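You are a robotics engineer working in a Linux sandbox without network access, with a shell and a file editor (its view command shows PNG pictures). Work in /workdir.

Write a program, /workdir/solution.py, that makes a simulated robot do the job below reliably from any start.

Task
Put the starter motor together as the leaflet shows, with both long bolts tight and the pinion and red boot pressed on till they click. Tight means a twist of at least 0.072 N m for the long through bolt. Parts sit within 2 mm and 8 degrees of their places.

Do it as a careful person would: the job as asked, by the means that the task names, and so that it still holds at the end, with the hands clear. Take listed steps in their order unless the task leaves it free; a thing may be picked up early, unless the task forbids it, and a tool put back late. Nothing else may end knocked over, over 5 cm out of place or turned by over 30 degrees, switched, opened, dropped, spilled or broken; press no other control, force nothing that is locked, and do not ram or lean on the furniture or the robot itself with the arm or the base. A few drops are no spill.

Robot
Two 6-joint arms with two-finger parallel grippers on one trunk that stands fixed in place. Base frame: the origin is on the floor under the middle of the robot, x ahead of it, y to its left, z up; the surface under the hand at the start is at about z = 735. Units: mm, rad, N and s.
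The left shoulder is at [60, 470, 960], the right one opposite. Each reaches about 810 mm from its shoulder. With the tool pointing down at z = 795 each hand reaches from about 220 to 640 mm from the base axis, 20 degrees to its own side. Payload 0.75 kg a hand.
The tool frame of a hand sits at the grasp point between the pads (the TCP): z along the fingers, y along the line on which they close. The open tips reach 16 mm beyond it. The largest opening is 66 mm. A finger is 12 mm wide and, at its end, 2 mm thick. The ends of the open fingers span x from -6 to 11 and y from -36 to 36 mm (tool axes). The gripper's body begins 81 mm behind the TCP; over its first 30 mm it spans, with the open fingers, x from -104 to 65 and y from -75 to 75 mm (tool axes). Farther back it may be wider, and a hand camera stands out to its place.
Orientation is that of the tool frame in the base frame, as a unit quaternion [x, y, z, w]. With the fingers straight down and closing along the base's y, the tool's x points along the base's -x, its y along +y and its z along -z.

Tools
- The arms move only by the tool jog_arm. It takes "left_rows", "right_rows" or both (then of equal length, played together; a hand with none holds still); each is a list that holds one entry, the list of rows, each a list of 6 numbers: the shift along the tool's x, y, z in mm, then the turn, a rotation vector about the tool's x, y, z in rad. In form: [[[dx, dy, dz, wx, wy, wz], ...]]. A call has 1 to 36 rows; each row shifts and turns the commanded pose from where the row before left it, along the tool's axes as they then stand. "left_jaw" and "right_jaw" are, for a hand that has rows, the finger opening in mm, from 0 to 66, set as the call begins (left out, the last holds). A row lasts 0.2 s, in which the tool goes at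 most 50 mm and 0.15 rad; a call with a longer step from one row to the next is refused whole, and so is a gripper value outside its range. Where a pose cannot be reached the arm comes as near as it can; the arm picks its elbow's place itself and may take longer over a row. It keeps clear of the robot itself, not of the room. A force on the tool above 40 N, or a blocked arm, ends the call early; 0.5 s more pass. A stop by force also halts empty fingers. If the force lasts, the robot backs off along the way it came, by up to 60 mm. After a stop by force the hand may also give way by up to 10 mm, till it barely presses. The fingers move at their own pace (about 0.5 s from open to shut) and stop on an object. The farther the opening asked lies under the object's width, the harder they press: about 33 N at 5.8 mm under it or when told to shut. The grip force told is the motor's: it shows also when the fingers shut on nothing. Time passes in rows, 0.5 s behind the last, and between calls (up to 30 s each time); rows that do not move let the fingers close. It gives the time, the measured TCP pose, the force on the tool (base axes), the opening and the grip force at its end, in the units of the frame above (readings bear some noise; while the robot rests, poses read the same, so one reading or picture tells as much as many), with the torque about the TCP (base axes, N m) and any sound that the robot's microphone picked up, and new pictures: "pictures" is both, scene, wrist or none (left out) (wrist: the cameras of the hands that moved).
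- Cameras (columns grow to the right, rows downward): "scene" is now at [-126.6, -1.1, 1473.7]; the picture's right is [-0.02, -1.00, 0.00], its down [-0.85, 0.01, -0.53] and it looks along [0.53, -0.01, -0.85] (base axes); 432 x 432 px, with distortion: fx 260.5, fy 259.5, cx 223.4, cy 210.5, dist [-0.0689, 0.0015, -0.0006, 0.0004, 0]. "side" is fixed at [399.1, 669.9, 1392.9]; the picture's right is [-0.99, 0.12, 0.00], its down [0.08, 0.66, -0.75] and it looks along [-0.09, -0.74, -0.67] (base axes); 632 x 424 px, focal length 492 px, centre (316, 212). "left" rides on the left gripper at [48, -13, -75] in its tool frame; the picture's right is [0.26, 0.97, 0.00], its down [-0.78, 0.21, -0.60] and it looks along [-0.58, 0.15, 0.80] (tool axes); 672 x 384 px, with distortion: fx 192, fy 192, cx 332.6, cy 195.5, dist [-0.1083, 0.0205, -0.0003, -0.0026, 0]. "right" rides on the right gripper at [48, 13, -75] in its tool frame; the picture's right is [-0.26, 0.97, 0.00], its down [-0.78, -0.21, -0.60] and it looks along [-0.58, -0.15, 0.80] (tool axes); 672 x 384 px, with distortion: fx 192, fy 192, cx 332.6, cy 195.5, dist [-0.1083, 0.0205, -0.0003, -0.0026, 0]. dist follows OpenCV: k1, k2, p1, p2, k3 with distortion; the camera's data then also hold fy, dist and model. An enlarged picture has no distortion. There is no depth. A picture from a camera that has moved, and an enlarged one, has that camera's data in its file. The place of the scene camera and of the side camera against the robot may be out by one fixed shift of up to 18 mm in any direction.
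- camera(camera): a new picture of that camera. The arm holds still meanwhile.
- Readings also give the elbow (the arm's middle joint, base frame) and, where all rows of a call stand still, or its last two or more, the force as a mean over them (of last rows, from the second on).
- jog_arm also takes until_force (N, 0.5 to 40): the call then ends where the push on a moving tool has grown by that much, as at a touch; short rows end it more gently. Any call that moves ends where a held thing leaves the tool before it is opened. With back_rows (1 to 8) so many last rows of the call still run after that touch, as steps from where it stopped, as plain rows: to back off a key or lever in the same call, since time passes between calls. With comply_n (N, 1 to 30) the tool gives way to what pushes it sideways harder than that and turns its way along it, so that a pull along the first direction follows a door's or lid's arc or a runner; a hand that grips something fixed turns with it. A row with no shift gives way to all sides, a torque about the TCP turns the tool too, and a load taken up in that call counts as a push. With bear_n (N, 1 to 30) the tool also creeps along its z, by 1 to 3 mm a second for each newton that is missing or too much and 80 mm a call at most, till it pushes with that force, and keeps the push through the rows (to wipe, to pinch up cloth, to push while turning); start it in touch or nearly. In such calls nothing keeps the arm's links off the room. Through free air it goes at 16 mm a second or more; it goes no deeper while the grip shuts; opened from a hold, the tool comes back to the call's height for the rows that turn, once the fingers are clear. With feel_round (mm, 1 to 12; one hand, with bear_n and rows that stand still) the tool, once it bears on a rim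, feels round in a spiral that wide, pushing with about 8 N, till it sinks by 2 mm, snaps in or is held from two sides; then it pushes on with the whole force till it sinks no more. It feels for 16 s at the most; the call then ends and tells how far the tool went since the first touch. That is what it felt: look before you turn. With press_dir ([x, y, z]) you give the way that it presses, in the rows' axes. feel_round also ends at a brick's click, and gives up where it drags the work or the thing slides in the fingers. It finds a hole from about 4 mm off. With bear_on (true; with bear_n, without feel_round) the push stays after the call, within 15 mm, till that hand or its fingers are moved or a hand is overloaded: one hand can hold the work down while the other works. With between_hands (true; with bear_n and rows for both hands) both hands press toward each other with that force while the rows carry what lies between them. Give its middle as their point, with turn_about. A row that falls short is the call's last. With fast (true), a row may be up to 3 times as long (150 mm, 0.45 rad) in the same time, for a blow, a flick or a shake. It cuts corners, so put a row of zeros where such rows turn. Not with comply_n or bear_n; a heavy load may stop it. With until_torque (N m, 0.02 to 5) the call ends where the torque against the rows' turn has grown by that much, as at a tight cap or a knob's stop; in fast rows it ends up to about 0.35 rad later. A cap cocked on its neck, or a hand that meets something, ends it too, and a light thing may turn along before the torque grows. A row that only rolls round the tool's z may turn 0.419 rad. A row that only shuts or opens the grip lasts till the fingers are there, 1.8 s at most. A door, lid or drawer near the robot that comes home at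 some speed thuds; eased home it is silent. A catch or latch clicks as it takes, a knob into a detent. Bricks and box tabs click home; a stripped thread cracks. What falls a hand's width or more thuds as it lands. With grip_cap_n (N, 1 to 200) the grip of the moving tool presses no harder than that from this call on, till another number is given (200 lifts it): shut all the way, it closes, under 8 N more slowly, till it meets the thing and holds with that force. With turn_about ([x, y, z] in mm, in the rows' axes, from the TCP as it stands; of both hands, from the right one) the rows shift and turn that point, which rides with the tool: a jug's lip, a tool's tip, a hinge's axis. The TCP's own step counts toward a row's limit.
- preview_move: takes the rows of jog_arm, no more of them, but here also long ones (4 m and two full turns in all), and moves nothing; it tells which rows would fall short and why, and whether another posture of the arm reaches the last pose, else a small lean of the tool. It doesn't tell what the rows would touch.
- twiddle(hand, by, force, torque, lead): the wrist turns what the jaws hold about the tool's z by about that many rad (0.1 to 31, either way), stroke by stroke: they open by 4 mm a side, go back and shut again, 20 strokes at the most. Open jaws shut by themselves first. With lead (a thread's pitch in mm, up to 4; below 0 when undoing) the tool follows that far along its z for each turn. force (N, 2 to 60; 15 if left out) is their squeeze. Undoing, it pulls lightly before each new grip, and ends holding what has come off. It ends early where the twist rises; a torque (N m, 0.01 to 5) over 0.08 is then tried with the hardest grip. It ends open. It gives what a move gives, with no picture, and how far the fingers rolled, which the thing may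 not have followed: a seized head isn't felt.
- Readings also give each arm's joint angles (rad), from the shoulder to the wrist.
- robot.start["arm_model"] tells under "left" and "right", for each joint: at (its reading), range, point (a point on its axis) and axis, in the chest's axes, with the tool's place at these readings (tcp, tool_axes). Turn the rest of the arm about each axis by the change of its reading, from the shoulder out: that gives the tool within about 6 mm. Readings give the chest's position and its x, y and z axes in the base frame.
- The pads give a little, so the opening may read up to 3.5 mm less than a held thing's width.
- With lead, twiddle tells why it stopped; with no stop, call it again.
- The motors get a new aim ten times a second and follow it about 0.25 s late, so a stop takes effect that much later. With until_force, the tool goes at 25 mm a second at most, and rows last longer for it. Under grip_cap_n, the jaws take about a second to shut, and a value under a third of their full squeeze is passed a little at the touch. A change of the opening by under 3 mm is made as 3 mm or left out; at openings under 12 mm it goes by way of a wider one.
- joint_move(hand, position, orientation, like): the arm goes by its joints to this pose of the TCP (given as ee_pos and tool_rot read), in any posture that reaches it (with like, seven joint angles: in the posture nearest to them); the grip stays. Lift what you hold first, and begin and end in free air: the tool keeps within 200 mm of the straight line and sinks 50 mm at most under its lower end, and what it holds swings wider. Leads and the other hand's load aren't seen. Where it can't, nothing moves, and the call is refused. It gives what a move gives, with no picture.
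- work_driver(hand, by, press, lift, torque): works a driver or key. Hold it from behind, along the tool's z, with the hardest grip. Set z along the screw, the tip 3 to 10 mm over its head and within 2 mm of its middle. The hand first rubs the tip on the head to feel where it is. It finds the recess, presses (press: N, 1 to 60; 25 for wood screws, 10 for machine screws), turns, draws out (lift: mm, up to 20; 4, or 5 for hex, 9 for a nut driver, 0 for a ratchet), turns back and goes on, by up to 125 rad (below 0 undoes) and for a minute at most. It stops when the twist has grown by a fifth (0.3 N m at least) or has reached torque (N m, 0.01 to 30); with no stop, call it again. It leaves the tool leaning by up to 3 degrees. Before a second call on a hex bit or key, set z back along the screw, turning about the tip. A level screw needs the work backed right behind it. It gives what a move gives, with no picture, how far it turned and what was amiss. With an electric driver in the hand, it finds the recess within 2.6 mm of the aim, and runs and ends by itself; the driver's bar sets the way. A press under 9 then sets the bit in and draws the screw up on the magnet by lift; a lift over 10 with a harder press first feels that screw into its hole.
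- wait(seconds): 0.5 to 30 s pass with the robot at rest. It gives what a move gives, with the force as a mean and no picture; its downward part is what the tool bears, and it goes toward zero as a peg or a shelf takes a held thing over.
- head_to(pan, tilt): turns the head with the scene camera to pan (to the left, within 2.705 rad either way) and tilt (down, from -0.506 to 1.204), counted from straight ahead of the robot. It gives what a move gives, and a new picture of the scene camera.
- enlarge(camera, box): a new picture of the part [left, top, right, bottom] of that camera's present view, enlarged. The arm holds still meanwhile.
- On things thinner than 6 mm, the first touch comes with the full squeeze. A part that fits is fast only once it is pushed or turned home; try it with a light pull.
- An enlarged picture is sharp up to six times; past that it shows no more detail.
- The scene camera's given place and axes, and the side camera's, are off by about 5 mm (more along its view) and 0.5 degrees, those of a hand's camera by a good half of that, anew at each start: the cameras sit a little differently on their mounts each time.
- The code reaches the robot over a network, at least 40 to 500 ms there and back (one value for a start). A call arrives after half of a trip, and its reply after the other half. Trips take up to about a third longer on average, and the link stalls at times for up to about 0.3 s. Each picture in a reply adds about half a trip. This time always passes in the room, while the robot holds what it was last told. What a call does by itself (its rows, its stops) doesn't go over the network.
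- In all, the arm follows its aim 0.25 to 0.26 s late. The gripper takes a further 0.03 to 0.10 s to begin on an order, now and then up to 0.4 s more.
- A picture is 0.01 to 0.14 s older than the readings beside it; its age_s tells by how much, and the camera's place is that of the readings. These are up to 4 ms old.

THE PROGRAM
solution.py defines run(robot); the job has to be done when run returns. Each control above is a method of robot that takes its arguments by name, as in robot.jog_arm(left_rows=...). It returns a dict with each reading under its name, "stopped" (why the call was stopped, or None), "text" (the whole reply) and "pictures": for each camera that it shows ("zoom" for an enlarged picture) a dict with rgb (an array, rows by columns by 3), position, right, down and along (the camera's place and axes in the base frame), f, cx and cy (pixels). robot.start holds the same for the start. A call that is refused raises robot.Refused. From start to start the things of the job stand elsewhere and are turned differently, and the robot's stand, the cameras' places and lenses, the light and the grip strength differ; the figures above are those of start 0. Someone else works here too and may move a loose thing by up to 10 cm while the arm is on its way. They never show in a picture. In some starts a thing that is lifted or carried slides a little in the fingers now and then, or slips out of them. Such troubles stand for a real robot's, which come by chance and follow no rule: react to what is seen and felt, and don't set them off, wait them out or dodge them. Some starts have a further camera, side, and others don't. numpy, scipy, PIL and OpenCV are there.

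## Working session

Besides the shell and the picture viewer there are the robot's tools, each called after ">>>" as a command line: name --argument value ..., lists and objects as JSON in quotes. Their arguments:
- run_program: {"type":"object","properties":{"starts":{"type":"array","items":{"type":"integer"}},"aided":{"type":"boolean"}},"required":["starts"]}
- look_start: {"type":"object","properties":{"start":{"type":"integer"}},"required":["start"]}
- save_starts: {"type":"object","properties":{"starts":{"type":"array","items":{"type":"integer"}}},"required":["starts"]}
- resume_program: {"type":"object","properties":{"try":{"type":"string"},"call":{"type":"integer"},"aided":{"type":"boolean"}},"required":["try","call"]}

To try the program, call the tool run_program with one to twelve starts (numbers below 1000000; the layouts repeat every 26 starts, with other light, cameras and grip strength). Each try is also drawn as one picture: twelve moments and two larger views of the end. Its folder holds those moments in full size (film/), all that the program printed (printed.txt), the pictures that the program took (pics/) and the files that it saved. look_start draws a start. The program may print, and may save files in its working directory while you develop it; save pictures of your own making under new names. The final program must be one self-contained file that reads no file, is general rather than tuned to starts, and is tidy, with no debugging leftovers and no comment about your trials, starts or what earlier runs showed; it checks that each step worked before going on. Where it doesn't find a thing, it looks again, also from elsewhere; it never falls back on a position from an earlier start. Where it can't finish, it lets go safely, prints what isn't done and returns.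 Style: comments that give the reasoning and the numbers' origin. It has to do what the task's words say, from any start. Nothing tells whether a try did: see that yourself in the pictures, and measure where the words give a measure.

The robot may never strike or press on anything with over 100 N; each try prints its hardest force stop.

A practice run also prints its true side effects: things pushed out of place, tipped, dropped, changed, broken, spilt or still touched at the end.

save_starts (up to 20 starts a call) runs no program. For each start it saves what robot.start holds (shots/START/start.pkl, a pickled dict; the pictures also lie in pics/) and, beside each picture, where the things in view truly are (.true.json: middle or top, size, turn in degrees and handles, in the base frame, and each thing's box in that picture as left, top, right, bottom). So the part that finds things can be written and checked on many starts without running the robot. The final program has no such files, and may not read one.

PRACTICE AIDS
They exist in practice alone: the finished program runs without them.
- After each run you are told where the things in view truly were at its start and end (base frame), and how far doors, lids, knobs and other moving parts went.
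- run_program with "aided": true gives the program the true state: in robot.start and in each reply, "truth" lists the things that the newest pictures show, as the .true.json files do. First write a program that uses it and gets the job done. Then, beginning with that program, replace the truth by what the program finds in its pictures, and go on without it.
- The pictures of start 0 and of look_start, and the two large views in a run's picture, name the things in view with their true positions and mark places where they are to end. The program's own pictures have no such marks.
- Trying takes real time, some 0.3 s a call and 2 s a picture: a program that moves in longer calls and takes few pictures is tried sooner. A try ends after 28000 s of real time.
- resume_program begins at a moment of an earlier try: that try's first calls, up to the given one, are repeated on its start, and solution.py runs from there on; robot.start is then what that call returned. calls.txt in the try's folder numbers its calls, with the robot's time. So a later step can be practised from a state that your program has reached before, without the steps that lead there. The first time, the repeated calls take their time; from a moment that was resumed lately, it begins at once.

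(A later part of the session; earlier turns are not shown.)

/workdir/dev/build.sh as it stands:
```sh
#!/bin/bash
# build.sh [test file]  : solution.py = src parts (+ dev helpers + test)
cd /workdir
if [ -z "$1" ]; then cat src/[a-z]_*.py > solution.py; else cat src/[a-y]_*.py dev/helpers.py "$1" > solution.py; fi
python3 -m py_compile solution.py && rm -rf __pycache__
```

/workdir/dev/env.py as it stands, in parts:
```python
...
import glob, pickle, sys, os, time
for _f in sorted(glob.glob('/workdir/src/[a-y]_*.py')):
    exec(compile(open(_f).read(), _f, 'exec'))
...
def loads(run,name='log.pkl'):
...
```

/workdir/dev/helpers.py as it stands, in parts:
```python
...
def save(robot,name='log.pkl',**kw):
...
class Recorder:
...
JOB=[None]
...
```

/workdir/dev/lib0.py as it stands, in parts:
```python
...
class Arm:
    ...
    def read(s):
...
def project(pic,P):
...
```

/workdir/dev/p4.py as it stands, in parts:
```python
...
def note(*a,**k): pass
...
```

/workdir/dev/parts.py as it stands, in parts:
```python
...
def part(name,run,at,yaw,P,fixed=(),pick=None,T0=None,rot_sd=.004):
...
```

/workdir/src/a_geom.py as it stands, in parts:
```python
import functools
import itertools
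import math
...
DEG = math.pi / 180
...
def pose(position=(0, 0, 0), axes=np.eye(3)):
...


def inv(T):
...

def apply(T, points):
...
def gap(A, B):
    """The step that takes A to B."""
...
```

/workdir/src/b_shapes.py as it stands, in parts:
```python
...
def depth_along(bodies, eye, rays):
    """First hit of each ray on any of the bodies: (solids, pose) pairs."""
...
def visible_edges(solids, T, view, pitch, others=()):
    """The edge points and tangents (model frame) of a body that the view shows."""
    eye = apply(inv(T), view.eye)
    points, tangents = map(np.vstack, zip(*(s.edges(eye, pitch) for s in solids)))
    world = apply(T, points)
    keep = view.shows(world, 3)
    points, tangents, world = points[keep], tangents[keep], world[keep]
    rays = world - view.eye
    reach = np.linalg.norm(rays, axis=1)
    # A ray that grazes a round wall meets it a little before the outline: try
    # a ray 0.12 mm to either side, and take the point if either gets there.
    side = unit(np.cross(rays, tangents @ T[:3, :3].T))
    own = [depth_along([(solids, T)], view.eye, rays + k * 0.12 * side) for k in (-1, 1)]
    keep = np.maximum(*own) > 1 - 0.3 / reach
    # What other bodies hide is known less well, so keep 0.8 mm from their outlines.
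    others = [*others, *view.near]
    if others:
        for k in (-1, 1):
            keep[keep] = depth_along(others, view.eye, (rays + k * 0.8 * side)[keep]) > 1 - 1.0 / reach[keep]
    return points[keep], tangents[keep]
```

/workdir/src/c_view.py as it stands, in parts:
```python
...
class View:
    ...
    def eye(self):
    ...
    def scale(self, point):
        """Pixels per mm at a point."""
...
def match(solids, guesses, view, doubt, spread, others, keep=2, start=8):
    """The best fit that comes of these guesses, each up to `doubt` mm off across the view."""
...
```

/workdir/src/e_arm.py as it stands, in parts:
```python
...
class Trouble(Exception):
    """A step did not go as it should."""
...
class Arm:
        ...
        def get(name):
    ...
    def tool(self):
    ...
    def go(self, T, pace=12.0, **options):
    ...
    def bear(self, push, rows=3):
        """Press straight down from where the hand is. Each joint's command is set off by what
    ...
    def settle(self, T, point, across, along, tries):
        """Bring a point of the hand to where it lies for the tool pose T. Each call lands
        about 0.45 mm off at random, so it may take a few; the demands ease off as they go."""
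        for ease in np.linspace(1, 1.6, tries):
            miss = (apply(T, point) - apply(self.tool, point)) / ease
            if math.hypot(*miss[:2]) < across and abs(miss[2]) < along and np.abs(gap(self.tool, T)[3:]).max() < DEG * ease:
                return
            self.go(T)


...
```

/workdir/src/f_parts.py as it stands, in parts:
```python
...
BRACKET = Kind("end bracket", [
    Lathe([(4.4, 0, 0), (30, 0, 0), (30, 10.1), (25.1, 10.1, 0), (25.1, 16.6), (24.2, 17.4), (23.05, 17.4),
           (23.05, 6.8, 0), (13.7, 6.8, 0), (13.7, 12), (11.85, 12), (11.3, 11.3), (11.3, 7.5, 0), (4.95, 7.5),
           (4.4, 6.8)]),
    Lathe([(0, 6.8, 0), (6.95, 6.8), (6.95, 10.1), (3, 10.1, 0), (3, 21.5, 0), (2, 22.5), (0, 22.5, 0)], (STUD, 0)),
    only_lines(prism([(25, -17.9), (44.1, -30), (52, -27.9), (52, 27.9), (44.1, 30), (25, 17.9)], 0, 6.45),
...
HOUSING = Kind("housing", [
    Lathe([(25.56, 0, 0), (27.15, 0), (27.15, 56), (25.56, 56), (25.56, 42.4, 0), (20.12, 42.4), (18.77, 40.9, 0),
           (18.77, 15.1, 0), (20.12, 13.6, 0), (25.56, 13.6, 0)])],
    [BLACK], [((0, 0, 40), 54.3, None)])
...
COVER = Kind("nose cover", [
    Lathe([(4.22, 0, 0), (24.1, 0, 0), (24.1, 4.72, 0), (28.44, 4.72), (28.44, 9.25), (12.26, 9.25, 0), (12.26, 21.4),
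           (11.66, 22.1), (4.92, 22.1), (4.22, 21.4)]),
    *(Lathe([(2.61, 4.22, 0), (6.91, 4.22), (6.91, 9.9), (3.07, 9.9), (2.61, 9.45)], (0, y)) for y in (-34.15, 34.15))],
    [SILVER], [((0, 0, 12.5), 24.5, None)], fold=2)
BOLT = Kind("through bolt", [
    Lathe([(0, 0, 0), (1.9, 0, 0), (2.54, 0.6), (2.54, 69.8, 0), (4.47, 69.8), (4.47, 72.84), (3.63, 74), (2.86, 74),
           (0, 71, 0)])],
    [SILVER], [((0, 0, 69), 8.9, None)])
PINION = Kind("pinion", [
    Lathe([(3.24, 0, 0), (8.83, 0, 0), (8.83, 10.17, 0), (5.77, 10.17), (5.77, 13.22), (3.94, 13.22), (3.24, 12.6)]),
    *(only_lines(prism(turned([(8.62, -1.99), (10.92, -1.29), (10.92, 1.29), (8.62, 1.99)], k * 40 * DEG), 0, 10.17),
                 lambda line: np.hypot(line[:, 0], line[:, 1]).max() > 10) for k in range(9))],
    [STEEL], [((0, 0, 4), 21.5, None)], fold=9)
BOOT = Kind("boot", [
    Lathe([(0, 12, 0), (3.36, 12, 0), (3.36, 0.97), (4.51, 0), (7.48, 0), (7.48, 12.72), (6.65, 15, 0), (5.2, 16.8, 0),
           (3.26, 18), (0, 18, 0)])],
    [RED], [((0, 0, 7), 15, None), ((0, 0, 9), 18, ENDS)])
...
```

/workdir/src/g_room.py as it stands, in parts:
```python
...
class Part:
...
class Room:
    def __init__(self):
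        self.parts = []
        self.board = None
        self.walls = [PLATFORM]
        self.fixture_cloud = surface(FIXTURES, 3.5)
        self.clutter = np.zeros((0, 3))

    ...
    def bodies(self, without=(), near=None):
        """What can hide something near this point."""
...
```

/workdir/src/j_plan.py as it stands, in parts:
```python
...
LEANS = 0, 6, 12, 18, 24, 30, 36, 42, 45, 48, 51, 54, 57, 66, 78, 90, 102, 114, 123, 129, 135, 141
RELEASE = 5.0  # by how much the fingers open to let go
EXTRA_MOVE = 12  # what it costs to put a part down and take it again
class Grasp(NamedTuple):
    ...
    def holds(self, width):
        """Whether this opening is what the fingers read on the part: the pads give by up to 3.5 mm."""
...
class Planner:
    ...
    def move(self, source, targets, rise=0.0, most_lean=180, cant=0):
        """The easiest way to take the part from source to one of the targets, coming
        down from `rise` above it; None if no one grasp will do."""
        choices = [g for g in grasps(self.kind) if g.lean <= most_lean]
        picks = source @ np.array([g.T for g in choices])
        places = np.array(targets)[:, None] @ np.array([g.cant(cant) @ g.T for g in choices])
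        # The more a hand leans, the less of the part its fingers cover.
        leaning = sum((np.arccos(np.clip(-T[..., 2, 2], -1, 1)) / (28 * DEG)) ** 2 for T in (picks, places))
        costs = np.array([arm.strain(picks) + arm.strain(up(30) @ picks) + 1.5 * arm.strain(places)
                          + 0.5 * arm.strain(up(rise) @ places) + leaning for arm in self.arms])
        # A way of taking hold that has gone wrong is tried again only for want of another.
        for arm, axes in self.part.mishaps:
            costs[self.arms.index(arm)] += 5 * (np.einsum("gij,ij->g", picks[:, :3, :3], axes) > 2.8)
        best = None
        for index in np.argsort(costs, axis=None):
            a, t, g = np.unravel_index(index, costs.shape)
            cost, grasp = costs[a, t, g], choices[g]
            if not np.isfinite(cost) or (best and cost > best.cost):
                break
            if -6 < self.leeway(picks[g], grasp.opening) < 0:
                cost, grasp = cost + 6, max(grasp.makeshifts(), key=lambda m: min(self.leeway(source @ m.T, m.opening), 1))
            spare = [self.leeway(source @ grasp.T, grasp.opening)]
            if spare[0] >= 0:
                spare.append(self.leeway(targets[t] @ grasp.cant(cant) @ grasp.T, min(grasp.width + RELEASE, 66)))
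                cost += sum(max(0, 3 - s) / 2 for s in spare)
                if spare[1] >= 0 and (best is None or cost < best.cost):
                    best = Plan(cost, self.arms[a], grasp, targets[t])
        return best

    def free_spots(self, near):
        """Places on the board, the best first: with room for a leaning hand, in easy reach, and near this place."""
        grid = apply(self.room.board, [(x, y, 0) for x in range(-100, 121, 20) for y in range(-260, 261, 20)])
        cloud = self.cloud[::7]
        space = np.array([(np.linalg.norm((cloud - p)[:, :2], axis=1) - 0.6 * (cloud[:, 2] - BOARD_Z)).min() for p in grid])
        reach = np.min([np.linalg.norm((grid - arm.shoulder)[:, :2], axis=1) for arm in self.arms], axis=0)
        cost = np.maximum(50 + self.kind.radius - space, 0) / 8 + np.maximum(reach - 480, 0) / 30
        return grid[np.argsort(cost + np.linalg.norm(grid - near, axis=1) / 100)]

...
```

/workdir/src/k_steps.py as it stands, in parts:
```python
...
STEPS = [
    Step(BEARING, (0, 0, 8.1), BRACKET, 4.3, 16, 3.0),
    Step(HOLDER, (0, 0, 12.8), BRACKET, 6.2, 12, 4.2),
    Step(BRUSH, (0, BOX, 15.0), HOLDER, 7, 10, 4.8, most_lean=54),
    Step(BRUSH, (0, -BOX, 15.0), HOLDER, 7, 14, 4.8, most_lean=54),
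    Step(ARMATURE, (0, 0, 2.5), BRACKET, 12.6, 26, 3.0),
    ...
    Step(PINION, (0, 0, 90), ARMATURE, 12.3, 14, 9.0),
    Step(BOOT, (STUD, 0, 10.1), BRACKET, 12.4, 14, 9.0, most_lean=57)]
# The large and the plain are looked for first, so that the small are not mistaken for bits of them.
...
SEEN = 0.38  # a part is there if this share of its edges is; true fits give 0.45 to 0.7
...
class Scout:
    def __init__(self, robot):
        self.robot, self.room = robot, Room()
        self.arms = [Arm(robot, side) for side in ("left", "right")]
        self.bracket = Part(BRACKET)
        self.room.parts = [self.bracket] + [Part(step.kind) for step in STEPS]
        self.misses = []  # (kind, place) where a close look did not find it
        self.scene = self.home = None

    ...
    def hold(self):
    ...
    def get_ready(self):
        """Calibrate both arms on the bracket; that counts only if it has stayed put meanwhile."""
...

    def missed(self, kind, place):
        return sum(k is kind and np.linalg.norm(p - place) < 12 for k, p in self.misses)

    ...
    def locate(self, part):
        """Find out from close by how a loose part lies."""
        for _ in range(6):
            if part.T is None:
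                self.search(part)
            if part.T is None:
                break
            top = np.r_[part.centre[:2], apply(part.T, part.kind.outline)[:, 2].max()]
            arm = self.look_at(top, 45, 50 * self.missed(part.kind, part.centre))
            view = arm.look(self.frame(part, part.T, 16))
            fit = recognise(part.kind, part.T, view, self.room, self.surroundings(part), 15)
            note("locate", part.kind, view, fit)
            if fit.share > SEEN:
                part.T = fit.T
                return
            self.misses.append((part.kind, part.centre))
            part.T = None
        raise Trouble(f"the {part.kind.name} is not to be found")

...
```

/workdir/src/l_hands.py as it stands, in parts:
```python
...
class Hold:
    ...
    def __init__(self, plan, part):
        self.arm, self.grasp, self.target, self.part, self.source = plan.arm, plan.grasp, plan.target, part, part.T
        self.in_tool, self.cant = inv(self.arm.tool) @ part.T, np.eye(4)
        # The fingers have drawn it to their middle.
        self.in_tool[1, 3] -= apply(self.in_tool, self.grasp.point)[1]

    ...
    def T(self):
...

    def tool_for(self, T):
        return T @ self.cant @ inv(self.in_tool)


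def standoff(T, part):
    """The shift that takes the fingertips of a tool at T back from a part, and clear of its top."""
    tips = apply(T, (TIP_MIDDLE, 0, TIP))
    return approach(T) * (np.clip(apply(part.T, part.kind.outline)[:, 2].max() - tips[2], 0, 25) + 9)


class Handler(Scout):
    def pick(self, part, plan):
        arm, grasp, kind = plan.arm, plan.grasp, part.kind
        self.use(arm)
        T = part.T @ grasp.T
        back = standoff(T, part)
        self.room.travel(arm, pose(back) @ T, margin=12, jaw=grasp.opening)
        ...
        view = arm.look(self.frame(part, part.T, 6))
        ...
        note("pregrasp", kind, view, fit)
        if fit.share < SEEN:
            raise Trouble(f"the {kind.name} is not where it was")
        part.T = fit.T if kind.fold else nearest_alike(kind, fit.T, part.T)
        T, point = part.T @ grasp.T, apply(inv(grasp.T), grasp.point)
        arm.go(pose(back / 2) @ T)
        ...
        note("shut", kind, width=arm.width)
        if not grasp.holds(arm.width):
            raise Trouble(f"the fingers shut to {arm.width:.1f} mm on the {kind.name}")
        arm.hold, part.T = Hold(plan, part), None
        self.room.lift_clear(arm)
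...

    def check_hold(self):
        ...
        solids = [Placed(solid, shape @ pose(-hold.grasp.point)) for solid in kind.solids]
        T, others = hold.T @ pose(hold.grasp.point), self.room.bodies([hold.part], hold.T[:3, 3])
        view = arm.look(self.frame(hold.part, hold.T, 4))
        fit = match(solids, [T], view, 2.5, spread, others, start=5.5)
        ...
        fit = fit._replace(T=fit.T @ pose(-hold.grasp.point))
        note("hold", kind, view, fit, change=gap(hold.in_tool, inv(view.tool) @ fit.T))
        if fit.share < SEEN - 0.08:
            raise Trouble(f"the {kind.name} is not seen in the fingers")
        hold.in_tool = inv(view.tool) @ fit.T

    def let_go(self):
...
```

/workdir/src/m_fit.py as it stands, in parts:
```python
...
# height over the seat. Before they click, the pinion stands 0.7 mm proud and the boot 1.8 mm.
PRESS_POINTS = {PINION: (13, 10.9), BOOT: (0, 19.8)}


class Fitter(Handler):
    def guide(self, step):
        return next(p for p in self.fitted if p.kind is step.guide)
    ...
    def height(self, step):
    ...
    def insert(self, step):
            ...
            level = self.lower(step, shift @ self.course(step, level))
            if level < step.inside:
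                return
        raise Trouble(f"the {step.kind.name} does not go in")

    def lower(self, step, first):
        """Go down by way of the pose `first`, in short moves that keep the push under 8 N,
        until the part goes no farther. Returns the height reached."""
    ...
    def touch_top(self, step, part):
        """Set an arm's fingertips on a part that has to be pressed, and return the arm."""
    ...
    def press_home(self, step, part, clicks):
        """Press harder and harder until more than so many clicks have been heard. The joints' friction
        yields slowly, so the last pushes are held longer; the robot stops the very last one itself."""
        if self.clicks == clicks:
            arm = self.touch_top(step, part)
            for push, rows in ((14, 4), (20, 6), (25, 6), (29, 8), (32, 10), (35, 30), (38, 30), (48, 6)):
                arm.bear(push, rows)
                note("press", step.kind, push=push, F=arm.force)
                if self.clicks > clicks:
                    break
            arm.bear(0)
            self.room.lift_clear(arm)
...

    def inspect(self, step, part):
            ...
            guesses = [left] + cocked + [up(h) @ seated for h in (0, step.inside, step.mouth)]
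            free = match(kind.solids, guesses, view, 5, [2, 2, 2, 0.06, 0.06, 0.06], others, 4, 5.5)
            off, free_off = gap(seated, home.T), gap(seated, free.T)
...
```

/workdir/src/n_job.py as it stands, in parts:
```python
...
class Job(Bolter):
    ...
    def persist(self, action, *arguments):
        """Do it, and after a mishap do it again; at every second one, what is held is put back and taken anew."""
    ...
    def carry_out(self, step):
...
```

```bash
cd /workdir; python3 dev/rd.py 47 39 1024-1062 | cut -c1-170; python3 dev/rd.py 47 32 996-1030 | cut -c1-170; cat > /tmp/q.py <<'EOF'
exec(open('/workdir/dev/rd.py').read().split("if __name__")[0])
for s,a,b in ((39,1030,1039),(39,1118,1128),(32,1004,1020)):
    d=loads(47)[s]; side='right' if s==39 else 'left'
    for e in d['log']:
        if e['tag']=='call' and a<=e['n']<=b: r=e['reply']; print(s,e['n'],'%.1f'%r['clock'],r[side+'_ee_pos'],r[side+'_contact_force'],r.get('heard'))
EOF
python3 /tmp/q.py
```

```text
1024 1693s inspect boot [-0.6 0.3 2.7|-0.2 -0.4 0.3] free=[-0.7 0.2 2.9|-0.2 -0.5 0.6] free_share=0.56 0.56
1024 1693s plan boot cost=5.79 arm=right lean=17.00
1026 1702s motor brack [0.2 0.5 0.6|0.1 -0.2 0.2] 0.44
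1028 1706s motor brack [-0.5 -0.2 0.0|-0.1 0.1 -0.0] 0.40
1031 1713s touch boot [0.2 0.1 1.0|0.1 0.1 -0.2] F=[-3.2 -3.5 -1.0]
1032 1714s press boot push=14 F=[0.1 0.0 10.0]
1033 1716s press boot push=20 F=[2.7 4.1 16.2]
1034 1718s press boot push=25 F=[4.1 5.7 23.3]
1035 1720s press boot push=29 F=[2.3 4.0 26.3]
1036 1723s press boot push=32 F=[2.5 3.3 28.7]
1037 1729s press boot push=35 F=[3.1 3.9 32.7]
1038 jog_arm {} ['stopped in row 3 (right hand): the force on the tool passed its limit at 41 N (the readings are from after the']
1038 1730s trouble  why=the right arm stopped: stopped in row 3 (right hand): the force on the tool passed its limit at 41 N (the readings are from after the stop); the c
1041 1735s plan boot cost=5.79 arm=right lean=17.00
1043 1738s motor brack [0.2 0.5 0.3|0.3 -0.2 -0.1] 0.44
1045 1742s motor brack [-0.2 -0.1 -0.2|-0.1 -0.0 -0.0] 0.42
1051 1753s touch boot [0.7 -0.2 0.7|-0.1 -0.2 -0.1] F=[0.1 -0.6 1.4]
1052 1754s touch boot [1.1 0.2 0.6|-0.0 -0.5 -0.1] F=[0.6 1.3 3.7]
1053 1756s press boot push=14 F=[2.0 1.9 9.5]
1054 1758s press boot push=20 F=[1.1 2.9 14.9]
1055 1760s press boot push=25 F=[5.0 6.8 23.8]
1056 1762s press boot push=29 F=[4.2 5.7 27.2]
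1057 1764s press boot push=32 F=[3.4 4.4 29.0]
1058 1771s press boot push=35 F=[2.5 0.8 30.9]
1059 1778s press boot push=38 F=[0.9 0.4 35.3]
1060 jog_arm {} ['stopped in row 3 (right hand): the force on the tool passed its limit at 46 N (the readings are from after the']
1060 1779s trouble  why=the right arm stopped: stopped in row 3 (right hand): the force on the tool passed its limit at 46 N (the readings are from after the stop); the c
996 1830s inspect boot [-0.1 -0.0 2.0|0.8 -1.3 -0.1] free=[-0.2 -0.1 2.1|0.3 -1.9 -0.0] free_share=0.59 0.56
996 1830s plan boot cost=4.13 arm=left lean=12.00
1000 1852s motor brack [-0.8 -0.1 -0.6|0.0 -0.3 0.0] 0.40
1002 1857s motor brack [-0.1 -1.0 -0.5|-0.5 -0.0 -0.1] 0.40
1006 1865s touch boot [1.0 -1.0 2.2|-0.4 -0.3 -0.2] F=[0.1 0.4 3.6]
1007 1867s press boot push=14 F=[0.3 -4.0 14.3]
1008 1869s press boot push=20 F=[2.2 -3.1 19.3]
1009 1871s press boot push=25 F=[0.2 0.2 24.5]
1010 1873s press boot push=29 F=[1.1 -0.7 28.8]
1011 1876s press boot push=32 F=[1.5 -3.4 30.1]
1012 1883s press boot push=35 F=[1.6 -2.6 32.8]
1013 jog_arm {} ['heard: snap']
1013 1889s press boot push=38 F=[1.1 -2.8 35.0]
1018 1905s motor brack [-1.0 0.8 1.1|0.9 0.8 -0.7] 0.55
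1019 1905s inspect boot [0.3 -0.2 0.2|0.3 0.5 0.1] free=[0.4 -0.2 0.0|0.2 0.2 -0.0] free_share=0.54 0.55
1019 1905s end  
39 1030 1711.5 [424.5, -62.6, 791.4] [-0.5, -0.8, -1.9] None
39 1031 1712.9 [424.5, -62.6, 790.6] [-3.2, -3.5, -1.0] None
39 1032 1714.3 [422.7, -62.5, 789.5] [0.1, 0.0, 10.0] None
39 1033 1716.1 [422.4, -62.5, 789.2] [2.7, 4.1, 16.2] None
39 1034 1717.9 [422.4, -62.5, 789.1] [4.1, 5.7, 23.3] None
39 1035 1720.1 [422.4, -62.4, 789.0] [2.3, 4.0, 26.3] None
39 1036 1722.7 [422.4, -62.4, 789.0] [2.5, 3.3, 28.7] None
39 1037 1729.3 [422.1, -62.5, 788.8] [3.1, 3.9, 32.7] None
39 1038 1730.5 [421.5, -61.8, 789.3] [-0.3, -1.6, 1.7] None
39 1039 1731.7 [421.6, -61.8, 789.4] [-1.3, -2.1, 0.0] None
39 1118 1897.2 [424.2, -62.8, 790.2] [-1.0, -2.4, -0.8] None
39 1119 1898.6 [424.2, -63.2, 790.0] [-1.1, -1.4, 0.2] None
39 1120 1900.0 [424.3, -63.2, 789.6] [1.5, 3.2, 13.1] None
39 1121 1901.8 [422.9, -62.7, 789.1] [0.8, 1.8, 15.4] None
39 1122 1903.6 [423.2, -62.5, 788.9] [3.9, 3.5, 23.4] None
39 1123 1905.8 [423.3, -62.6, 788.8] [2.7, 2.4, 27.4] None
39 1124 1908.5 [423.3, -62.7, 788.8] [3.2, 4.1, 29.6] None
39 1125 1915.1 [423.6, -62.6, 788.7] [2.7, 4.4, 33.7] None
39 1126 1921.7 [423.5, -62.6, 788.7] [0.6, 1.3, 35.8] None
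39 1127 1922.7 [423.2, -62.2, 788.6] [-0.5, 0.3, 1.3] snap
39 1128 1924.1 [423.6, -61.7, 789.0] [-1.7, -1.3, 0.5] None
32 1004 1862.1 [372.5, 64.3, 793.1] [1.1, -0.8, 1.4] None
32 1005 1863.7 [371.9, 64.4, 793.6] [1.0, -2.0, 0.4] None
32 1006 1865.2 [372.4, 63.2, 793.3] [0.1, 0.4, 3.6] None
32 1007 1866.8 [371.7, 64.1, 792.3] [0.3, -4.0, 14.3] None
32 1008 1868.8 [371.1, 64.3, 792.2] [2.2, -3.1, 19.3] None
32 1009 1870.7 [371.1, 64.4, 792.1] [0.2, 0.2, 24.5] None
32 1010 1873.1 [371.0, 64.4, 792.0] [1.1, -0.7, 28.8] None
32 1011 1875.8 [371.0, 64.5, 792.0] [1.5, -3.4, 30.1] None
32 1012 1882.6 [370.6, 64.8, 792.3] [1.6, -2.6, 32.8] None
32 1013 1889.3 [370.7, 65.1, 791.5] [1.1, -2.8, 35.0] snap
32 1014 1890.9 [371.4, 65.1, 792.2] [-1.0, 0.4, 1.3] None
32 1015 1893.7 [371.9, 66.7, 847.2] [-1.4, 1.6, -1.3] None
32 1016 1902.1 [358.9, 73.0, 883.0] [1.9, -3.1, -0.9] None
32 1017 1905.0 [356.1, 71.9, 833.9] [1.2, 0.4, -0.9] None
32 1020 1909.5 [356.1, 71.6, 834.2] [0.2, -0.6, 0.2] None
```

```bash
cd /workdir; python3 - <<'EOF'
def sub(f,a,b,n=1):
    f='/workdir/src/'+f
    s=open(f).read(); assert s.count(a)>=1,(f,a); open(f,'w').write(s.replace(a,b) if n==0 else s.replace(a,b,n))
# planner: quick filter on tilt; spots away from the motor
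sub('j_plan.py','''        leaning = sum((np.arccos(np.clip(-T[..., 2, 2], -1, 1)) / (28 * DEG)) ** 2 for T in (picks, places))
''','''        tilts = [np.arccos(np.clip(-T[..., 2, 2], -1, 1)) for T in (picks, places)]
        leaning = sum(np.where(tilt < MOST_TILT, (tilt / (28 * DEG)) ** 2, np.inf) for tilt in tilts)
''')
sub('j_plan.py','''RELEASE = 5.0''','''MOST_TILT = 58 * DEG  # beyond it the hand's body meets the bench
RELEASE = 5.0''')
sub('j_plan.py','''        cost = np.maximum(50 + self.kind.radius - space, 0) / 8''','''        # The motor will grow tall, and hands will work all round it.
        space = np.minimum(space, np.linalg.norm((grid - self.room.bracket.centre)[:, :2], axis=1) - 90)
        cost = np.maximum(50 + self.kind.radius - space, 0) / 8''')
sub('g_room.py','''        self.parts = []
''','''        self.bracket = Part(BRACKET)
        self.parts = [self.bracket]
''')
sub('k_steps.py','''        self.bracket = Part(BRACKET)
        self.room.parts = [self.bracket] + [Part(step.kind) for step in STEPS]
''','''        self.bracket = self.room.bracket
        self.room.parts += [Part(step.kind) for step in STEPS]
''')
sub('k_steps.py','most_lean=57)]','most_lean=30)]')
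# edges that fall on the same pixels count once
sub('b_shapes.py','''            keep[keep] = depth_along(others, view.eye, (rays + k * 0.8 * side)[keep]) > 1 - 1.0 / reach[keep]
    return''','''            keep[keep] = depth_along(others, view.eye, (rays + k * 0.8 * side)[keep]) > 1 - 1.0 / reach[keep]
    # Circles that are seen edge on crowd their points into one line; it counts only once.
    cells = (view.project(world[keep]) / (0.7 * pitch * view.scale(T[:3, 3]))).round()
    keep[keep] = np.isin(np.arange(len(cells)), np.unique(cells, axis=0, return_index=True)[1])
    return''')
# settle: take out a steady miss
sub('e_arm.py','''        for ease in np.linspace(1, 1.6, tries):
            miss = (apply(T, point) - apply(self.tool, point)) / ease
            if math.hypot(*miss[:2]) < across and abs(miss[2]) < along and np.abs(gap(self.tool, T)[3:]).max() < DEG * ease:
                return
            self.go(T)
''','''        steady = np.zeros(3)
        for count, ease in enumerate(np.linspace(1, 1.6, tries)):
            miss = apply(T, point) - apply(self.tool, point)
            turned = np.abs(gap(self.tool, T)[3:]).max()
            if math.hypot(*miss[:2]) < across * ease and abs(miss[2]) < along * ease and turned < DEG * ease:
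                return
            # What stays of the miss from call to call is made up for.
            steady = np.clip(steady + 0.25 * miss * (count > 0), -1.2, 1.2)
            self.go(pose(steady) @ T)
''')
# hold: depth learnt by touch
sub('l_hands.py','''        self.in_tool, self.cant = inv(self.arm.tool) @ part.T, np.eye(4)
''','''        self.in_tool, self.cant = inv(self.arm.tool) @ part.T, np.eye(4)
        self.felt = np.zeros(3)  # how far it has been felt to lie from where it is seen, in the tool's axes
''')
sub('l_hands.py','''    def tool_for(self, T):
        return T @ self.cant @ inv(self.in_tool)
''','''    def tool_for(self, T):
        return T @ self.cant @ inv(self.in_tool)

    def lies_lower(self, by):
        """A touch has shown that. One camera errs mostly in depth, so it lies that much farther along the line of sight."""
        sight = self.in_tool[:3, 3] - self.arm.mount[:3, 3]
        step = sight * min(by, 2.5) / max(-self.arm.tool[2, :3] @ sight, 0.6 * np.linalg.norm(sight))
        self.felt, self.in_tool = self.felt + step, pose(step) @ self.in_tool
''')
sub('l_hands.py','''        T, others = hold.T @ pose(hold.grasp.point), self.room.bodies([hold.part], hold.T[:3, 3])
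''','''        T = arm.tool @ pose(-hold.felt) @ hold.in_tool @ pose(hold.grasp.point)
        others = self.room.bodies([hold.part], T[:3, 3])
''')
sub('l_hands.py','''        note("hold", kind, view, fit, change=gap(hold.in_tool, inv(view.tool) @ fit.T))''','''        note("hold", kind, view, fit, change=gap(hold.in_tool, pose(hold.felt) @ inv(view.tool) @ fit.T))''')
sub('l_hands.py','''        hold.in_tool = inv(view.tool) @ fit.T
''','''        hold.in_tool = pose(hold.felt) @ inv(view.tool) @ fit.T
''')
sub('l_hands.py','''        if fit.share < SEEN:
            raise Trouble(f"the {kind.name} is not where it was")
''','''        if fit.share < SEEN:
            self.miss(part)
            raise Trouble(f"the {kind.name} is not where it was")
''')
sub('l_hands.py','''        if not grasp.holds(arm.width):
            raise Trouble(f"the fingers shut''','''        if not grasp.holds(arm.width):
            part.mishaps.append((arm, T[:3, :3]))
            raise Trouble(f"the fingers shut''')
sub('k_steps.py','''    def missed(self, kind, place):''','''    def miss(self, part):
        """It is not where it was thought to be, so it has to be searched for."""
        if part is not self.bracket:
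            self.misses.append((part.kind, part.centre))
            part.T = None

    def missed(self, kind, place):''')
sub('k_steps.py','''            self.misses.append((part.kind, part.centre))
            part.T = None
        raise Trouble(f"the {part.kind.name} is not to be found")''','''            self.miss(part)
        raise Trouble(f"the {part.kind.name} is not to be found")''')
sub('m_fit.py','''            if level < step.inside:
                return
''','''            if level < step.inside:
                return
            if step.mouth + 0.6 < level < step.mouth + 4 and np.linalg.norm(hold.felt) < 2:
                hold.lies_lower(level - step.mouth - 0.2)
                level = self.height(step)
''')
sub('m_fit.py','free = match(kind.solids, guesses, view, 5, [2, 2, 2, 0.06, 0.06, 0.06], others, 4, 5.5)','free = match(kind.solids, guesses, view, 4 + 0.3 * kind.radius, [3, 3, 2, 0.06, 0.06, 0.06], others, 4, 5.5)')
EOF
grep -n "def miss" -A8 src/k_steps.py | head -30; sed -n 1,30p dev/f1.py; sed -n 1,30p dev/f2.py
```

```text
107:    def miss(self, part):
108-        """It is not where it was thought to be, so it has to be searched for."""
109-        if part is not self.bracket:
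110-            self.misses.append((part.kind, part.centre))
111-            part.T = None
112-
113:    def missed(self, kind, place):
114-        return sum(k is kind and np.linalg.norm(p - place) < 12 for k, p in self.misses)
115-
116-    def take_stock(self, survey, only=None):
117-        """Place the loose parts by a survey, or only this one."""
118-        room = self.room
119-        wanted = [only] if only else [p for p in room.parts if p.in_motor is None]
120-        for part in room.parts:
121-            if part.T is not None and part not in wanted:
exec(open('/workdir/dev/sc.py').read())
R=loads(18); R.update(loads(16)); R.update(loads(19)); ims=[]
ORDER=[BRACKET,COVER,HOUSING,ARMATURE,BOOT,RING,HOLDER,BEARING,SHIM,BOLT,BOLT,PINION,BRUSH,BRUSH]
for s in map(int,sys.argv[1:]):
    t0=time.time()
    v=join(tiles(R[s])); S=Survey(v); P=true_parts(R[s]['truth']); room=Room()
    T,sh,*_=S.board(); tb=P[0].T@pose([-27,0,0]); v.T=tb@inv(T)@v.T; room.board=tb
    L=S.leaflet(); print(s,'b%.2f'%sh,'L',L[:2,3].round(),round(heading(L)/DEG),end=' | ')
    room.walls.append(Hull(apply(L,LEAFLET.corners),False)); bodies=[]
    for k in ORDER:
        C=S.candidates(k,room)
        if not C: print(k.name,'NONE',end=' '); continue
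        sc,sh,T=C[0]; d,p=min(((np.linalg.norm(apply(T,k.middle)-p.centre),p) for p in P if p.kind is k),key=lambda a:a[0])
        nx=[c[0] for c in C if np.linalg.norm(c[2][:3,3]-T[:3,3])>25]+[0]
        tilt=abs(angle_between(T[:3,2],Z)/DEG-p.truth['tilt'])
        if d>5 or tilt>12 or sc<.1 or (nx[0]>.6*sc and k not in(BOLT,BRUSH)): print('%s %.2f/%.2f next %.2f d%.0f t%.0f;'%(k.name.split()[-1][:5],sc,sh,nx[0],d,tilt),end=' ')
        S.take((k.solids,T),2); bodies.append((k.solids,T))
    S.take((FIXTURES,tb),4); S.take(([LEAFLET],L),6)
    for b in bodies: S.take(b,5)
    c=S.clutter(); im=draw(v,bodies,1)
    im=im[:620,130:1400].copy()
    ims.append(label(im,s)); print('%.0fs'%(time.time()-t0),len(c))
if len(ims)<=6: sheet(ims,2,scale=.6)
exec(open('/workdir/dev/sc.py').read())
R=loads(18); R.update(loads(16)); ims=[]; rng=np.random.default_rng(0); ST={}
for s in map(int,sys.argv[1:]):
    P=true_parts(R[s]['truth']); room=Room(); room.board=P[0].T@pose([-27,0,0]); room.parts=P; print(s,end=': ')
    for l in R[s]['log']:
        if l['tag']!='part': continue
        t0=time.time(); v=View(unpack(l['pic']),l['T']); p=[p for p in P if p.truth==l['truth']][0]; k=p.kind
        others=[(fingers(l['w']),l['tool']),(FIXTURES,room.board)]+room.bodies([p],p.centre)
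        T0=pose([*rng.uniform(-5,5,2),0])@p.T
        f=recognise(k,T0,v,room,others,12)
        d=apply(f.T,k.middle)-p.centre; tilt=angle_between(f.T[:3,2],Z)/DEG
        ST.setdefault(k.name,[]).append((f.share,f.evidence,time.time()-t0))
        if np.abs(d).max()>5 or abs(tilt-p.truth['tilt'])>4 or 0 or f.share<.4:
            print(k.name.split()[-1],d.round(1),'t%.0f/%d %.2f;'%(tilt,p.truth['tilt'],f.share),end=' ')
            ims.append(label(draw(v,[(k.solids,f.T)],1,crop=(300,300)),'%d %.2f t%.0f'%(s,f.share,tilt)))
    print()
for n,a in ST.items(): a=np.array(a); print(n,a.min(0),a.max(0))
sheet(ims[:20],5)
```

```bash
cd /workdir; grep -n "lies_lower\|felt" src/*.py | head -20; grep -n "cells" src/b_shapes.py; (timeout 500 python3 dev/f2.py 1 3 7 8 9 13 > /tmp/o1 2>&1 & timeout 500 python3 dev/f1.py 0 1 2 3 4 5 6 7 8 9 10 11 12 > /tmp/o2 2>&1; wait); cat /tmp/o1 /tmp/o2 | cut -c1-220
```

```text
src/l_hands.py:17:        self.felt = np.zeros(3)  # how far it has been felt to lie from where it is seen, in the tool's axes
src/l_hands.py:39:    def lies_lower(self, by):
src/l_hands.py:43:        self.felt, self.in_tool = self.felt + step, pose(step) @ self.in_tool
src/l_hands.py:95:        T = arm.tool @ pose(-hold.felt) @ hold.in_tool @ pose(hold.grasp.point)
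src/l_hands.py:105:        note("hold", kind, view, fit, change=gap(hold.in_tool, pose(hold.felt) @ inv(view.tool) @ fit.T))
src/l_hands.py:108:        hold.in_tool = pose(hold.felt) @ inv(view.tool) @ fit.T
src/m_fit.py:106:            if step.mouth + 0.6 < level < step.mouth + 4 and np.linalg.norm(hold.felt) < 2:
src/m_fit.py:107:                hold.lies_lower(level - step.mouth - 0.2)
185:    cells = (view.project(world[keep]) / (0.7 * pitch * view.scale(T[:3, 3]))).round()
186:    keep[keep] = np.isin(np.arange(len(cells)), np.unique(cells, axis=0, return_index=True)[1])
1: 
3: 
7: 
8: 
9: 
13: 
brush holder [   0.59 1040.74    0.63] [   0.64 1288.76    0.77]
brush [  0.6  264.24   0.42] [  0.73 398.5    0.57]
housing [  0.55 674.9    0.29] [  0.61 900.24   0.39]
seal ring [  0.6  755.34   0.13] [  0.67 867.56   0.14]
armature [  0.5  247.87   0.11] [  0.6  346.78   0.39]
bearing [  0.66 952.65   0.13] [   0.68 1038.02    0.15]
pinion [  0.53 530.65   0.47] [  0.59 759.43   0.67]
shim [  0.57 235.57   0.09] [  0.65 294.19   0.21]
boot [  0.55 244.89   0.3 ] [  0.65 282.87   0.42]
nose cover [  0.56 561.64   0.31] [  0.59 651.59   0.4 ]
through bolt [ 0.54 79.61  0.13] [  0.69 138.27   0.18]
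Traceback (most recent call last):
  File "/workdir/dev/f2.py", line 18, in <module>
    sheet(ims[:20],5)
    ~~~~~^^^^^^^^^^^^
  File "<string>", line 20, in sheet
ValueError: max() iterable argument is empty
0 b0.64 L [610. -72.] -4 | 17s 7025
1 b0.59 L [553. -84.] -7 | 14s 13945
2 b0.58 L [599.  85.] -4 | 13s 4060
3 b0.60 L [ 554. -105.] 10 | 13s 11040
4 b0.62 L [ 619. -121.] -12 | 16s 6588
5 b0.61 L [ 605. -185.] -12 | 15s 13226
6 b0.62 L [ 663. -111.] -6 | 15s 4152
7 b0.57 L [544. -69.] -2 | pinio 0.08/0.33 next 0.05 d15 t48; 13s 10679
8 b0.64 L [650. 159.] 12 | 17s 3890
9 b0.61 L [598. -17.] 2 | pinio 0.04/0.26 next -0.01 d13 t49; brush 0.36/0.65 next 0.22 d117 t2; 16s 7015
10 b0.60 L [572. -67.] 7 | pinio 0.06/0.30 next 0.05 d260 t42; brush 0.07/0.32 next 0.06 d415 t88; 15s 5504
11 b0.57 L [584. 111.] -6 | brush 0.35/0.65 next 0.32 d2 t90; 16s 2279
12 b0.60 L [627. 113.] -2 | 17s 2896
```

```bash
cd /workdir; python3 - <<'EOF'
def sub(f,a,b,n=1):
    f='/workdir/src/'+f
    s=open(f).read(); assert s.count(a)>=1,(f,a); open(f,'w').write(s.replace(a,b) if n==0 else s.replace(a,b,n))
sub('m_fit.py','''        """Press harder and harder until more than so many clicks have been heard. The joints' friction
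        yields slowly, so the last pushes are held longer; the robot stops the very last one itself."""
        if self.clicks == clicks:
            arm = self.touch_top(step, part)
            for push, rows in ((14, 4), (20, 6), (25, 6), (29, 8), (32, 10), (35, 30), (38, 30), (48, 6)):
                arm.bear(push, rows)
                note("press", step.kind, push=push, F=arm.force)
                if self.clicks > clicks:
                    break
''','''        """Press harder and harder until more than so many clicks have been heard."""
        if self.clicks == clicks:
            arm = self.touch_top(step, part)
            for push in PUSHES:
                with contextlib.suppress(Stopped):
                    arm.bear(push, 6)
                note("press", step.kind, push=push, F=arm.force, z=arm.tool[2, 3])
                if self.clicks > clicks:
                    break
''')
sub('m_fit.py','''PRESS_POINTS = {PINION: (13, 10.9), BOOT: (0, 19.8)}
''','''PRESS_POINTS = {PINION: (13, 10.9), BOOT: (0, 19.8)}
# A push fit takes up to 45 N, and the joints' friction takes up some 7 N more.
# The robot's own force limit ends the last of these pushes.
PUSHES = 14, 21, 27, 32, 36, 46, 52, 58
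''')
sub('a_geom.py','import functools\n','import contextlib\nimport functools\n')
EOF
cat > dev/x2.py <<'EOF'
def run(robot):
    robot=Recorder(robot); job=JOB[0]=Job(robot)
    try:
        job.get_ready(); job.persist(job.set_bracket); note('begin',None,task=99)
        tall=np.vstack([apply(job.bracket.T@pose(s.seat),s.kind.cloud) for s in STEPS if s.kind in (HOUSING,COVER,BOLT,PINION)])
        cloud=job.room.cloud
        job.room.cloud=lambda without=(): np.vstack([cloud(without),tall])
        job.carry_out(STEPS[-1]); note('end'); print('DONE')
    except Trouble as e: print('GAVE UP',e)
    except Exception as e: print(traceback.format_exc()[-700:])
    save(robot); print('cpu %.0f'%time.process_time())
EOF
dev/build.sh dev/x2.py
```

```text
(no output)
```

>>> run_program --starts '[39,32,1,8]' --aided true

```text
start 39: the program ran to its end; ended at 2178 s after 827 calls; force stops 0; side effects: none; picture: runs/056_start39/film.png
truly, at the start (base frame, mm): starter end bracket middle [467.0, -124.0, 756.0], turned -89.0 degrees; ball bearing middle [408.0, -25.0, 756.0], turned -89.0 degrees; brown brush holder middle [406.0, 50.0, 758.0], turned -89.0 degrees; carbon brush middle [395.0, -128.0, 751.0], turned 43.0 degrees; carbon brush middle [580.0, 86.0, 751.0], turned 64.0 degrees; starter armature middle [542.0, -3.0, 799.0], turned -89.0 degrees; red seal ring middle [405.0, 130.0, 754.0], turned -89.0 degrees; black magnet housing middle [480.0, 88.0, 773.0], turned 5.0 degrees; brass shim middle [411.0, -220.0, 754.0], turned -89.0 degrees; starter nose cover middle [439.0, -313.0, 756.0], turned 11.0 degrees; long through bolt middle [543.0, -328.0, 782.0], turned -89.0 degrees; long through bolt middle [544.0, -378.0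, 782.0], turned -89.0 degrees; steel pinion middle [504.0, -194.0, 751.0], turned -21.0 degrees; red terminal boot middle [569.0, -283.0, 752.0], turned -138.0 degrees; green cross screwdriver middle [337.0, -277.0, 760.0], turned -89.0 degrees; starter parts board middle [440.0, -125.0, 765.0], turned -89.0 degrees
truly, at the end (base frame, mm): starter end bracket middle [467.0, -124.0, 756.0], turned -89.0 degrees; ball bearing middle [408.0, -25.0, 756.0], turned -89.0 degrees; brown brush holder middle [406.0, 50.0, 758.0], turned -89.0 degrees; carbon brush middle [395.0, -128.0, 751.0], turned 43.0 degrees; carbon brush middle [580.0, 86.0, 751.0], turned 64.0 degrees; starter armature middle [542.0, -3.0, 799.0], turned -89.0 degrees; red seal ring middle [405.0, 130.0, 754.0], turned -89.0 degrees; black magnet housing middle [480.0, 88.0, 773.0], turned 5.0 degrees; brass shim middle [411.0, -220.0, 754.0], turned -89.0 degrees; starter nose cover middle [439.0, -313.0, 756.0], turned 11.0 degrees; long through bolt middle [543.0, -328.0, 782.0], turned -89.0 degrees; long through bolt middle [544.0, -378.0, 782.0], turned -89.0 degrees; steel pinion middle [504.0, -194.0, 751.0], turned -21.0 degrees; red terminal boot middle [424.0, -387.0, 752.0], turned -143.0 degrees; green cross screwdriver middle [337.0, -277.0, 760.0], turned -89.0 degrees; starter parts board middle [440.0, -125.0, 765.0], turned -89.0 degrees
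Setback: there is no way to take hold of the boot.
Setback: the boot is not seen in the fingers.
Setback: there is no way to take hold of the boot.
Setback: there is no way to take hold of the boot.
Setback: there is no way to take hold of the boot.
Setback: there is no way to take hold of the boot.
Setback: there is no way to take hold of the boot.
GAVE UP there is no way to take hold of the boot
cpu 609

start 32: the program ran to its end; ended at 1143 s after 441 calls; force stops 1, the hardest at 40 N; side effects: none; picture: runs/056_start32/film.png
truly, at the start (base frame, mm): starter end bracket middle [446.0, 15.0, 756.0], turned -88.0 degrees; ball bearing middle [387.0, 114.0, 756.0], turned -88.0 degrees; brown brush holder middle [384.0, 188.0, 758.0], turned -88.0 degrees; carbon brush middle [550.0, -57.0, 751.0], turned -139.0 degrees; carbon brush middle [432.0, 351.0, 741.0], turned 48.0 degrees; starter armature middle [462.0, 160.0, 795.0], turned 20.0 degrees; red seal ring middle [382.0, 268.0, 754.0], turned -88.0 degrees; black magnet housing middle [543.0, 272.0, 773.0], turned 84.0 degrees; brass shim middle [392.0, -81.0, 754.0], turned -88.0 degrees; starter nose cover middle [429.0, -164.0, 756.0], turned 167.0 degrees; long through bolt middle [525.0, -188.0, 782.0], turned -88.0 degrees; long through bolt middle [527.0, -238.0, 782.0], turned -88.0 degrees; steel pinion middle [610.0, -164.0, 741.0], turned 78.0 degrees; red terminal boot middle [373.0, -8.0, 752.0], turned -106.0 degrees; green cross screwdriver middle [319.0, -138.0, 760.0], turned -88.0 degrees; starter parts board middle [419.0, 14.0, 765.0], turned -88.0 degrees
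truly, at the end (base frame, mm): starter end bracket middle [425.0, 193.0, 756.0], turned -86.0 degrees; ball bearing middle [382.0, 255.0, 756.0], turned -86.0 degrees; brown brush holder middle [377.0, 330.0, 758.0], turned -86.0 degrees; carbon brush middle [552.0, 92.0, 751.0], turned -137.0 degrees; carbon brush middle [423.0, 464.0, 741.0], turned 93.0 degrees; starter armature middle [451.0, 244.0, 763.0], turned 3.0 degrees; red seal ring middle [371.0, 410.0, 754.0], turned -86.0 degrees; black magnet housing middle [532.0, 419.0, 773.0], turned 86.0 degrees; brass shim middle [395.0, 61.0, 754.0], turned -86.0 degrees; starter nose cover middle [325.0, -109.0, 759.0], turned -90.0 degrees; long through bolt middle [532.0, -40.0, 782.0], turned -86.0 degrees; long through bolt middle [535.0, -89.0, 782.0], turned -86.0 degrees; steel pinion middle [610.0, -164.0, 741.0], turned 78.0 degrees; red terminal boot middle [347.0, -208.0, 744.0], turned 146.0 degrees; green cross screwdriver middle [324.0, 1.0, 760.0], turned -86.0 degrees; yellow patch lead middle [564.0, -465.0, 737.0]
Setback: there is no way to take hold of the boot.
Setback: there is no way to take hold of the boot.
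Setback: the boot is not seen in the fingers.
Setback: the right arm stopped: stopped in row 16 (right hand): the force on the tool passed its limit at 40 N (the readings are from after the stop); the commanded pose is now the measured one.
Setback: there is no way to take hold of the boot.
Setback: there is no way to take hold of the boot.
Setback: there is no way to take hold of the boot.
GAVE UP there is no way to take hold of the boot
cpu 260

start 1: the program ran to its end; ended at 225 s after 93 calls; force stops 0; side effects: none; picture: runs/056_start1/film.png
truly, at the start (base frame, mm): starter end bracket middle [362.0, -130.0, 756.0], turned -90.0 degrees; ball bearing middle [305.0, -30.0, 756.0], turned -90.0 degrees; brown brush holder middle [305.0, 45.0, 758.0], turned -90.0 degrees; carbon brush middle [440.0, -104.0, 751.0], turned 103.0 degrees; carbon brush middle [348.0, 59.0, 751.0], turned -168.0 degrees; starter armature middle [453.0, 163.0, 795.0], turned 9.0 degrees; red seal ring middle [305.0, 125.0, 754.0], turned -90.0 degrees; black magnet housing middle [434.0, 62.0, 773.0], turned 50.0 degrees; brass shim middle [305.0, -225.0, 754.0], turned -90.0 degrees; starter nose cover middle [334.0, -319.0, 756.0], turned 142.0 degrees; long through bolt middle [435.0, -335.0, 782.0], turned -90.0 degrees; long through bolt middle [435.0, -385.0, 782.0], turned -90.0 degrees; steel pinion middle [414.0, -205.0, 751.0], turned -99.0 degrees; red terminal boot middle [454.0, -285.0, 752.0], turned 146.0 degrees; starter parts board middle [335.0, -130.0, 765.0], turned -90.0 degrees; starter leaflet middle [643.0, -96.0, 868.0], turned -97.0 degrees
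truly, at the end (base frame, mm): starter end bracket middle [362.0, -130.0, 756.0], turned -90.0 degrees; ball bearing middle [305.0, -30.0, 756.0], turned -90.0 degrees; brown brush holder middle [305.0, 45.0, 758.0], turned -90.0 degrees; carbon brush middle [440.0, -104.0, 751.0], turned 103.0 degrees; carbon brush middle [348.0, 59.0, 751.0], turned -168.0 degrees; starter armature middle [453.0, 163.0, 795.0], turned 9.0 degrees; red seal ring middle [305.0, 125.0, 754.0], turned -90.0 degrees; black magnet housing middle [434.0, 62.0, 773.0], turned 50.0 degrees; brass shim middle [305.0, -225.0, 754.0], turned -90.0 degrees; starter nose cover middle [334.0, -319.0, 756.0], turned 142.0 degrees; long through bolt middle [435.0, -335.0, 782.0], turned -90.0 degrees; long through bolt middle [435.0, -385.0, 782.0], turned -90.0 degrees; steel pinion middle [414.0, -205.0, 751.0], turned -99.0 degrees; red terminal boot middle [253.0, -370.0, 752.0], turned 162.0 degrees; green cross screwdriver middle [230.0, -280.0, 760.0], turned -90.0 degrees; starter parts board middle [335.0, -130.0, 765.0], turned -90.0 degrees
Setback: a place is out of both hands' sight.
Setback: a place is out of both hands' sight.
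Setback: a place is out of both hands' sight.
Setback: a place is out of both hands' sight.
Setback: a place is out of both hands' sight.
Setback: a place is out of both hands' sight.
Setback: a place is out of both hands' sight.
GAVE UP a place is out of both hands' sight
cpu 38

start 8: the program ran to its end; ended at 343 s after 163 calls; force stops 0; side effects: none; picture: runs/056_start8/film.png
truly, at the start (base frame, mm): starter end bracket middle [443.0, 16.0, 756.0], turned -89.0 degrees; ball bearing middle [385.0, 115.0, 756.0], turned -89.0 degrees; brown brush holder middle [384.0, 190.0, 758.0], turned -89.0 degrees; carbon brush middle [591.0, -50.0, 741.0], turned 66.0 degrees; carbon brush middle [572.0, 283.0, 740.0], turned -13.0 degrees; starter armature middle [510.0, 210.0, 762.0], turned 176.0 degrees; red seal ring middle [382.0, 270.0, 754.0], turned -89.0 degrees; black magnet housing middle [421.0, 366.0, 763.0], turned -45.0 degrees; brass shim middle [388.0, -80.0, 754.0], turned -89.0 degrees; starter nose cover middle [399.0, -155.0, 756.0], turned -89.0 degrees; long through bolt middle [520.0, -188.0, 782.0], turned -89.0 degrees; long through bolt middle [521.0, -238.0, 782.0], turned -89.0 degrees; steel pinion middle [498.0, -54.0, 751.0], turned 176.0 degrees; red terminal boot middle [577.0, 9.0, 742.0], turned -6.0 degrees; green cross screwdriver middle [314.0, -136.0, 760.0], turned -89.0 degrees; starter parts board middle [416.0, 16.0, 765.0], turned -89.0 degrees
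truly, at the end (base frame, mm): starter end bracket middle [406.0, 3.0, 756.0], turned -87.0 degrees; ball bearing middle [385.0, 115.0, 756.0], turned -89.0 degrees; brown brush holder middle [383.0, 190.0, 758.0], turned -89.0 degrees; carbon brush middle [591.0, -50.0, 741.0], turned 66.0 degrees; carbon brush middle [572.0, 283.0, 740.0], turned -13.0 degrees; starter armature middle [510.0, 210.0, 762.0], turned 176.0 degrees; red seal ring middle [382.0, 270.0, 754.0], turned -89.0 degrees; black magnet housing middle [421.0, 366.0, 763.0], turned -45.0 degrees; brass shim middle [388.0, -80.0, 754.0], turned -89.0 degrees; starter nose cover middle [399.0, -155.0, 756.0], turned -89.0 degrees; long through bolt middle [520.0, -188.0, 782.0], turned -89.0 degrees; long through bolt middle [521.0, -238.0, 782.0], turned -89.0 degrees; steel pinion middle [498.0, -54.0, 751.0], turned 176.0 degrees; red terminal boot middle [364.0, 1.0, 765.0], turned 130.0 degrees; starter parts board middle [416.0, 16.0, 765.0], turned -89.0 degrees; green cross screwdriver middle [314.0, -136.0, 760.0], turned -89.0 degrees
DONE
cpu 58
```

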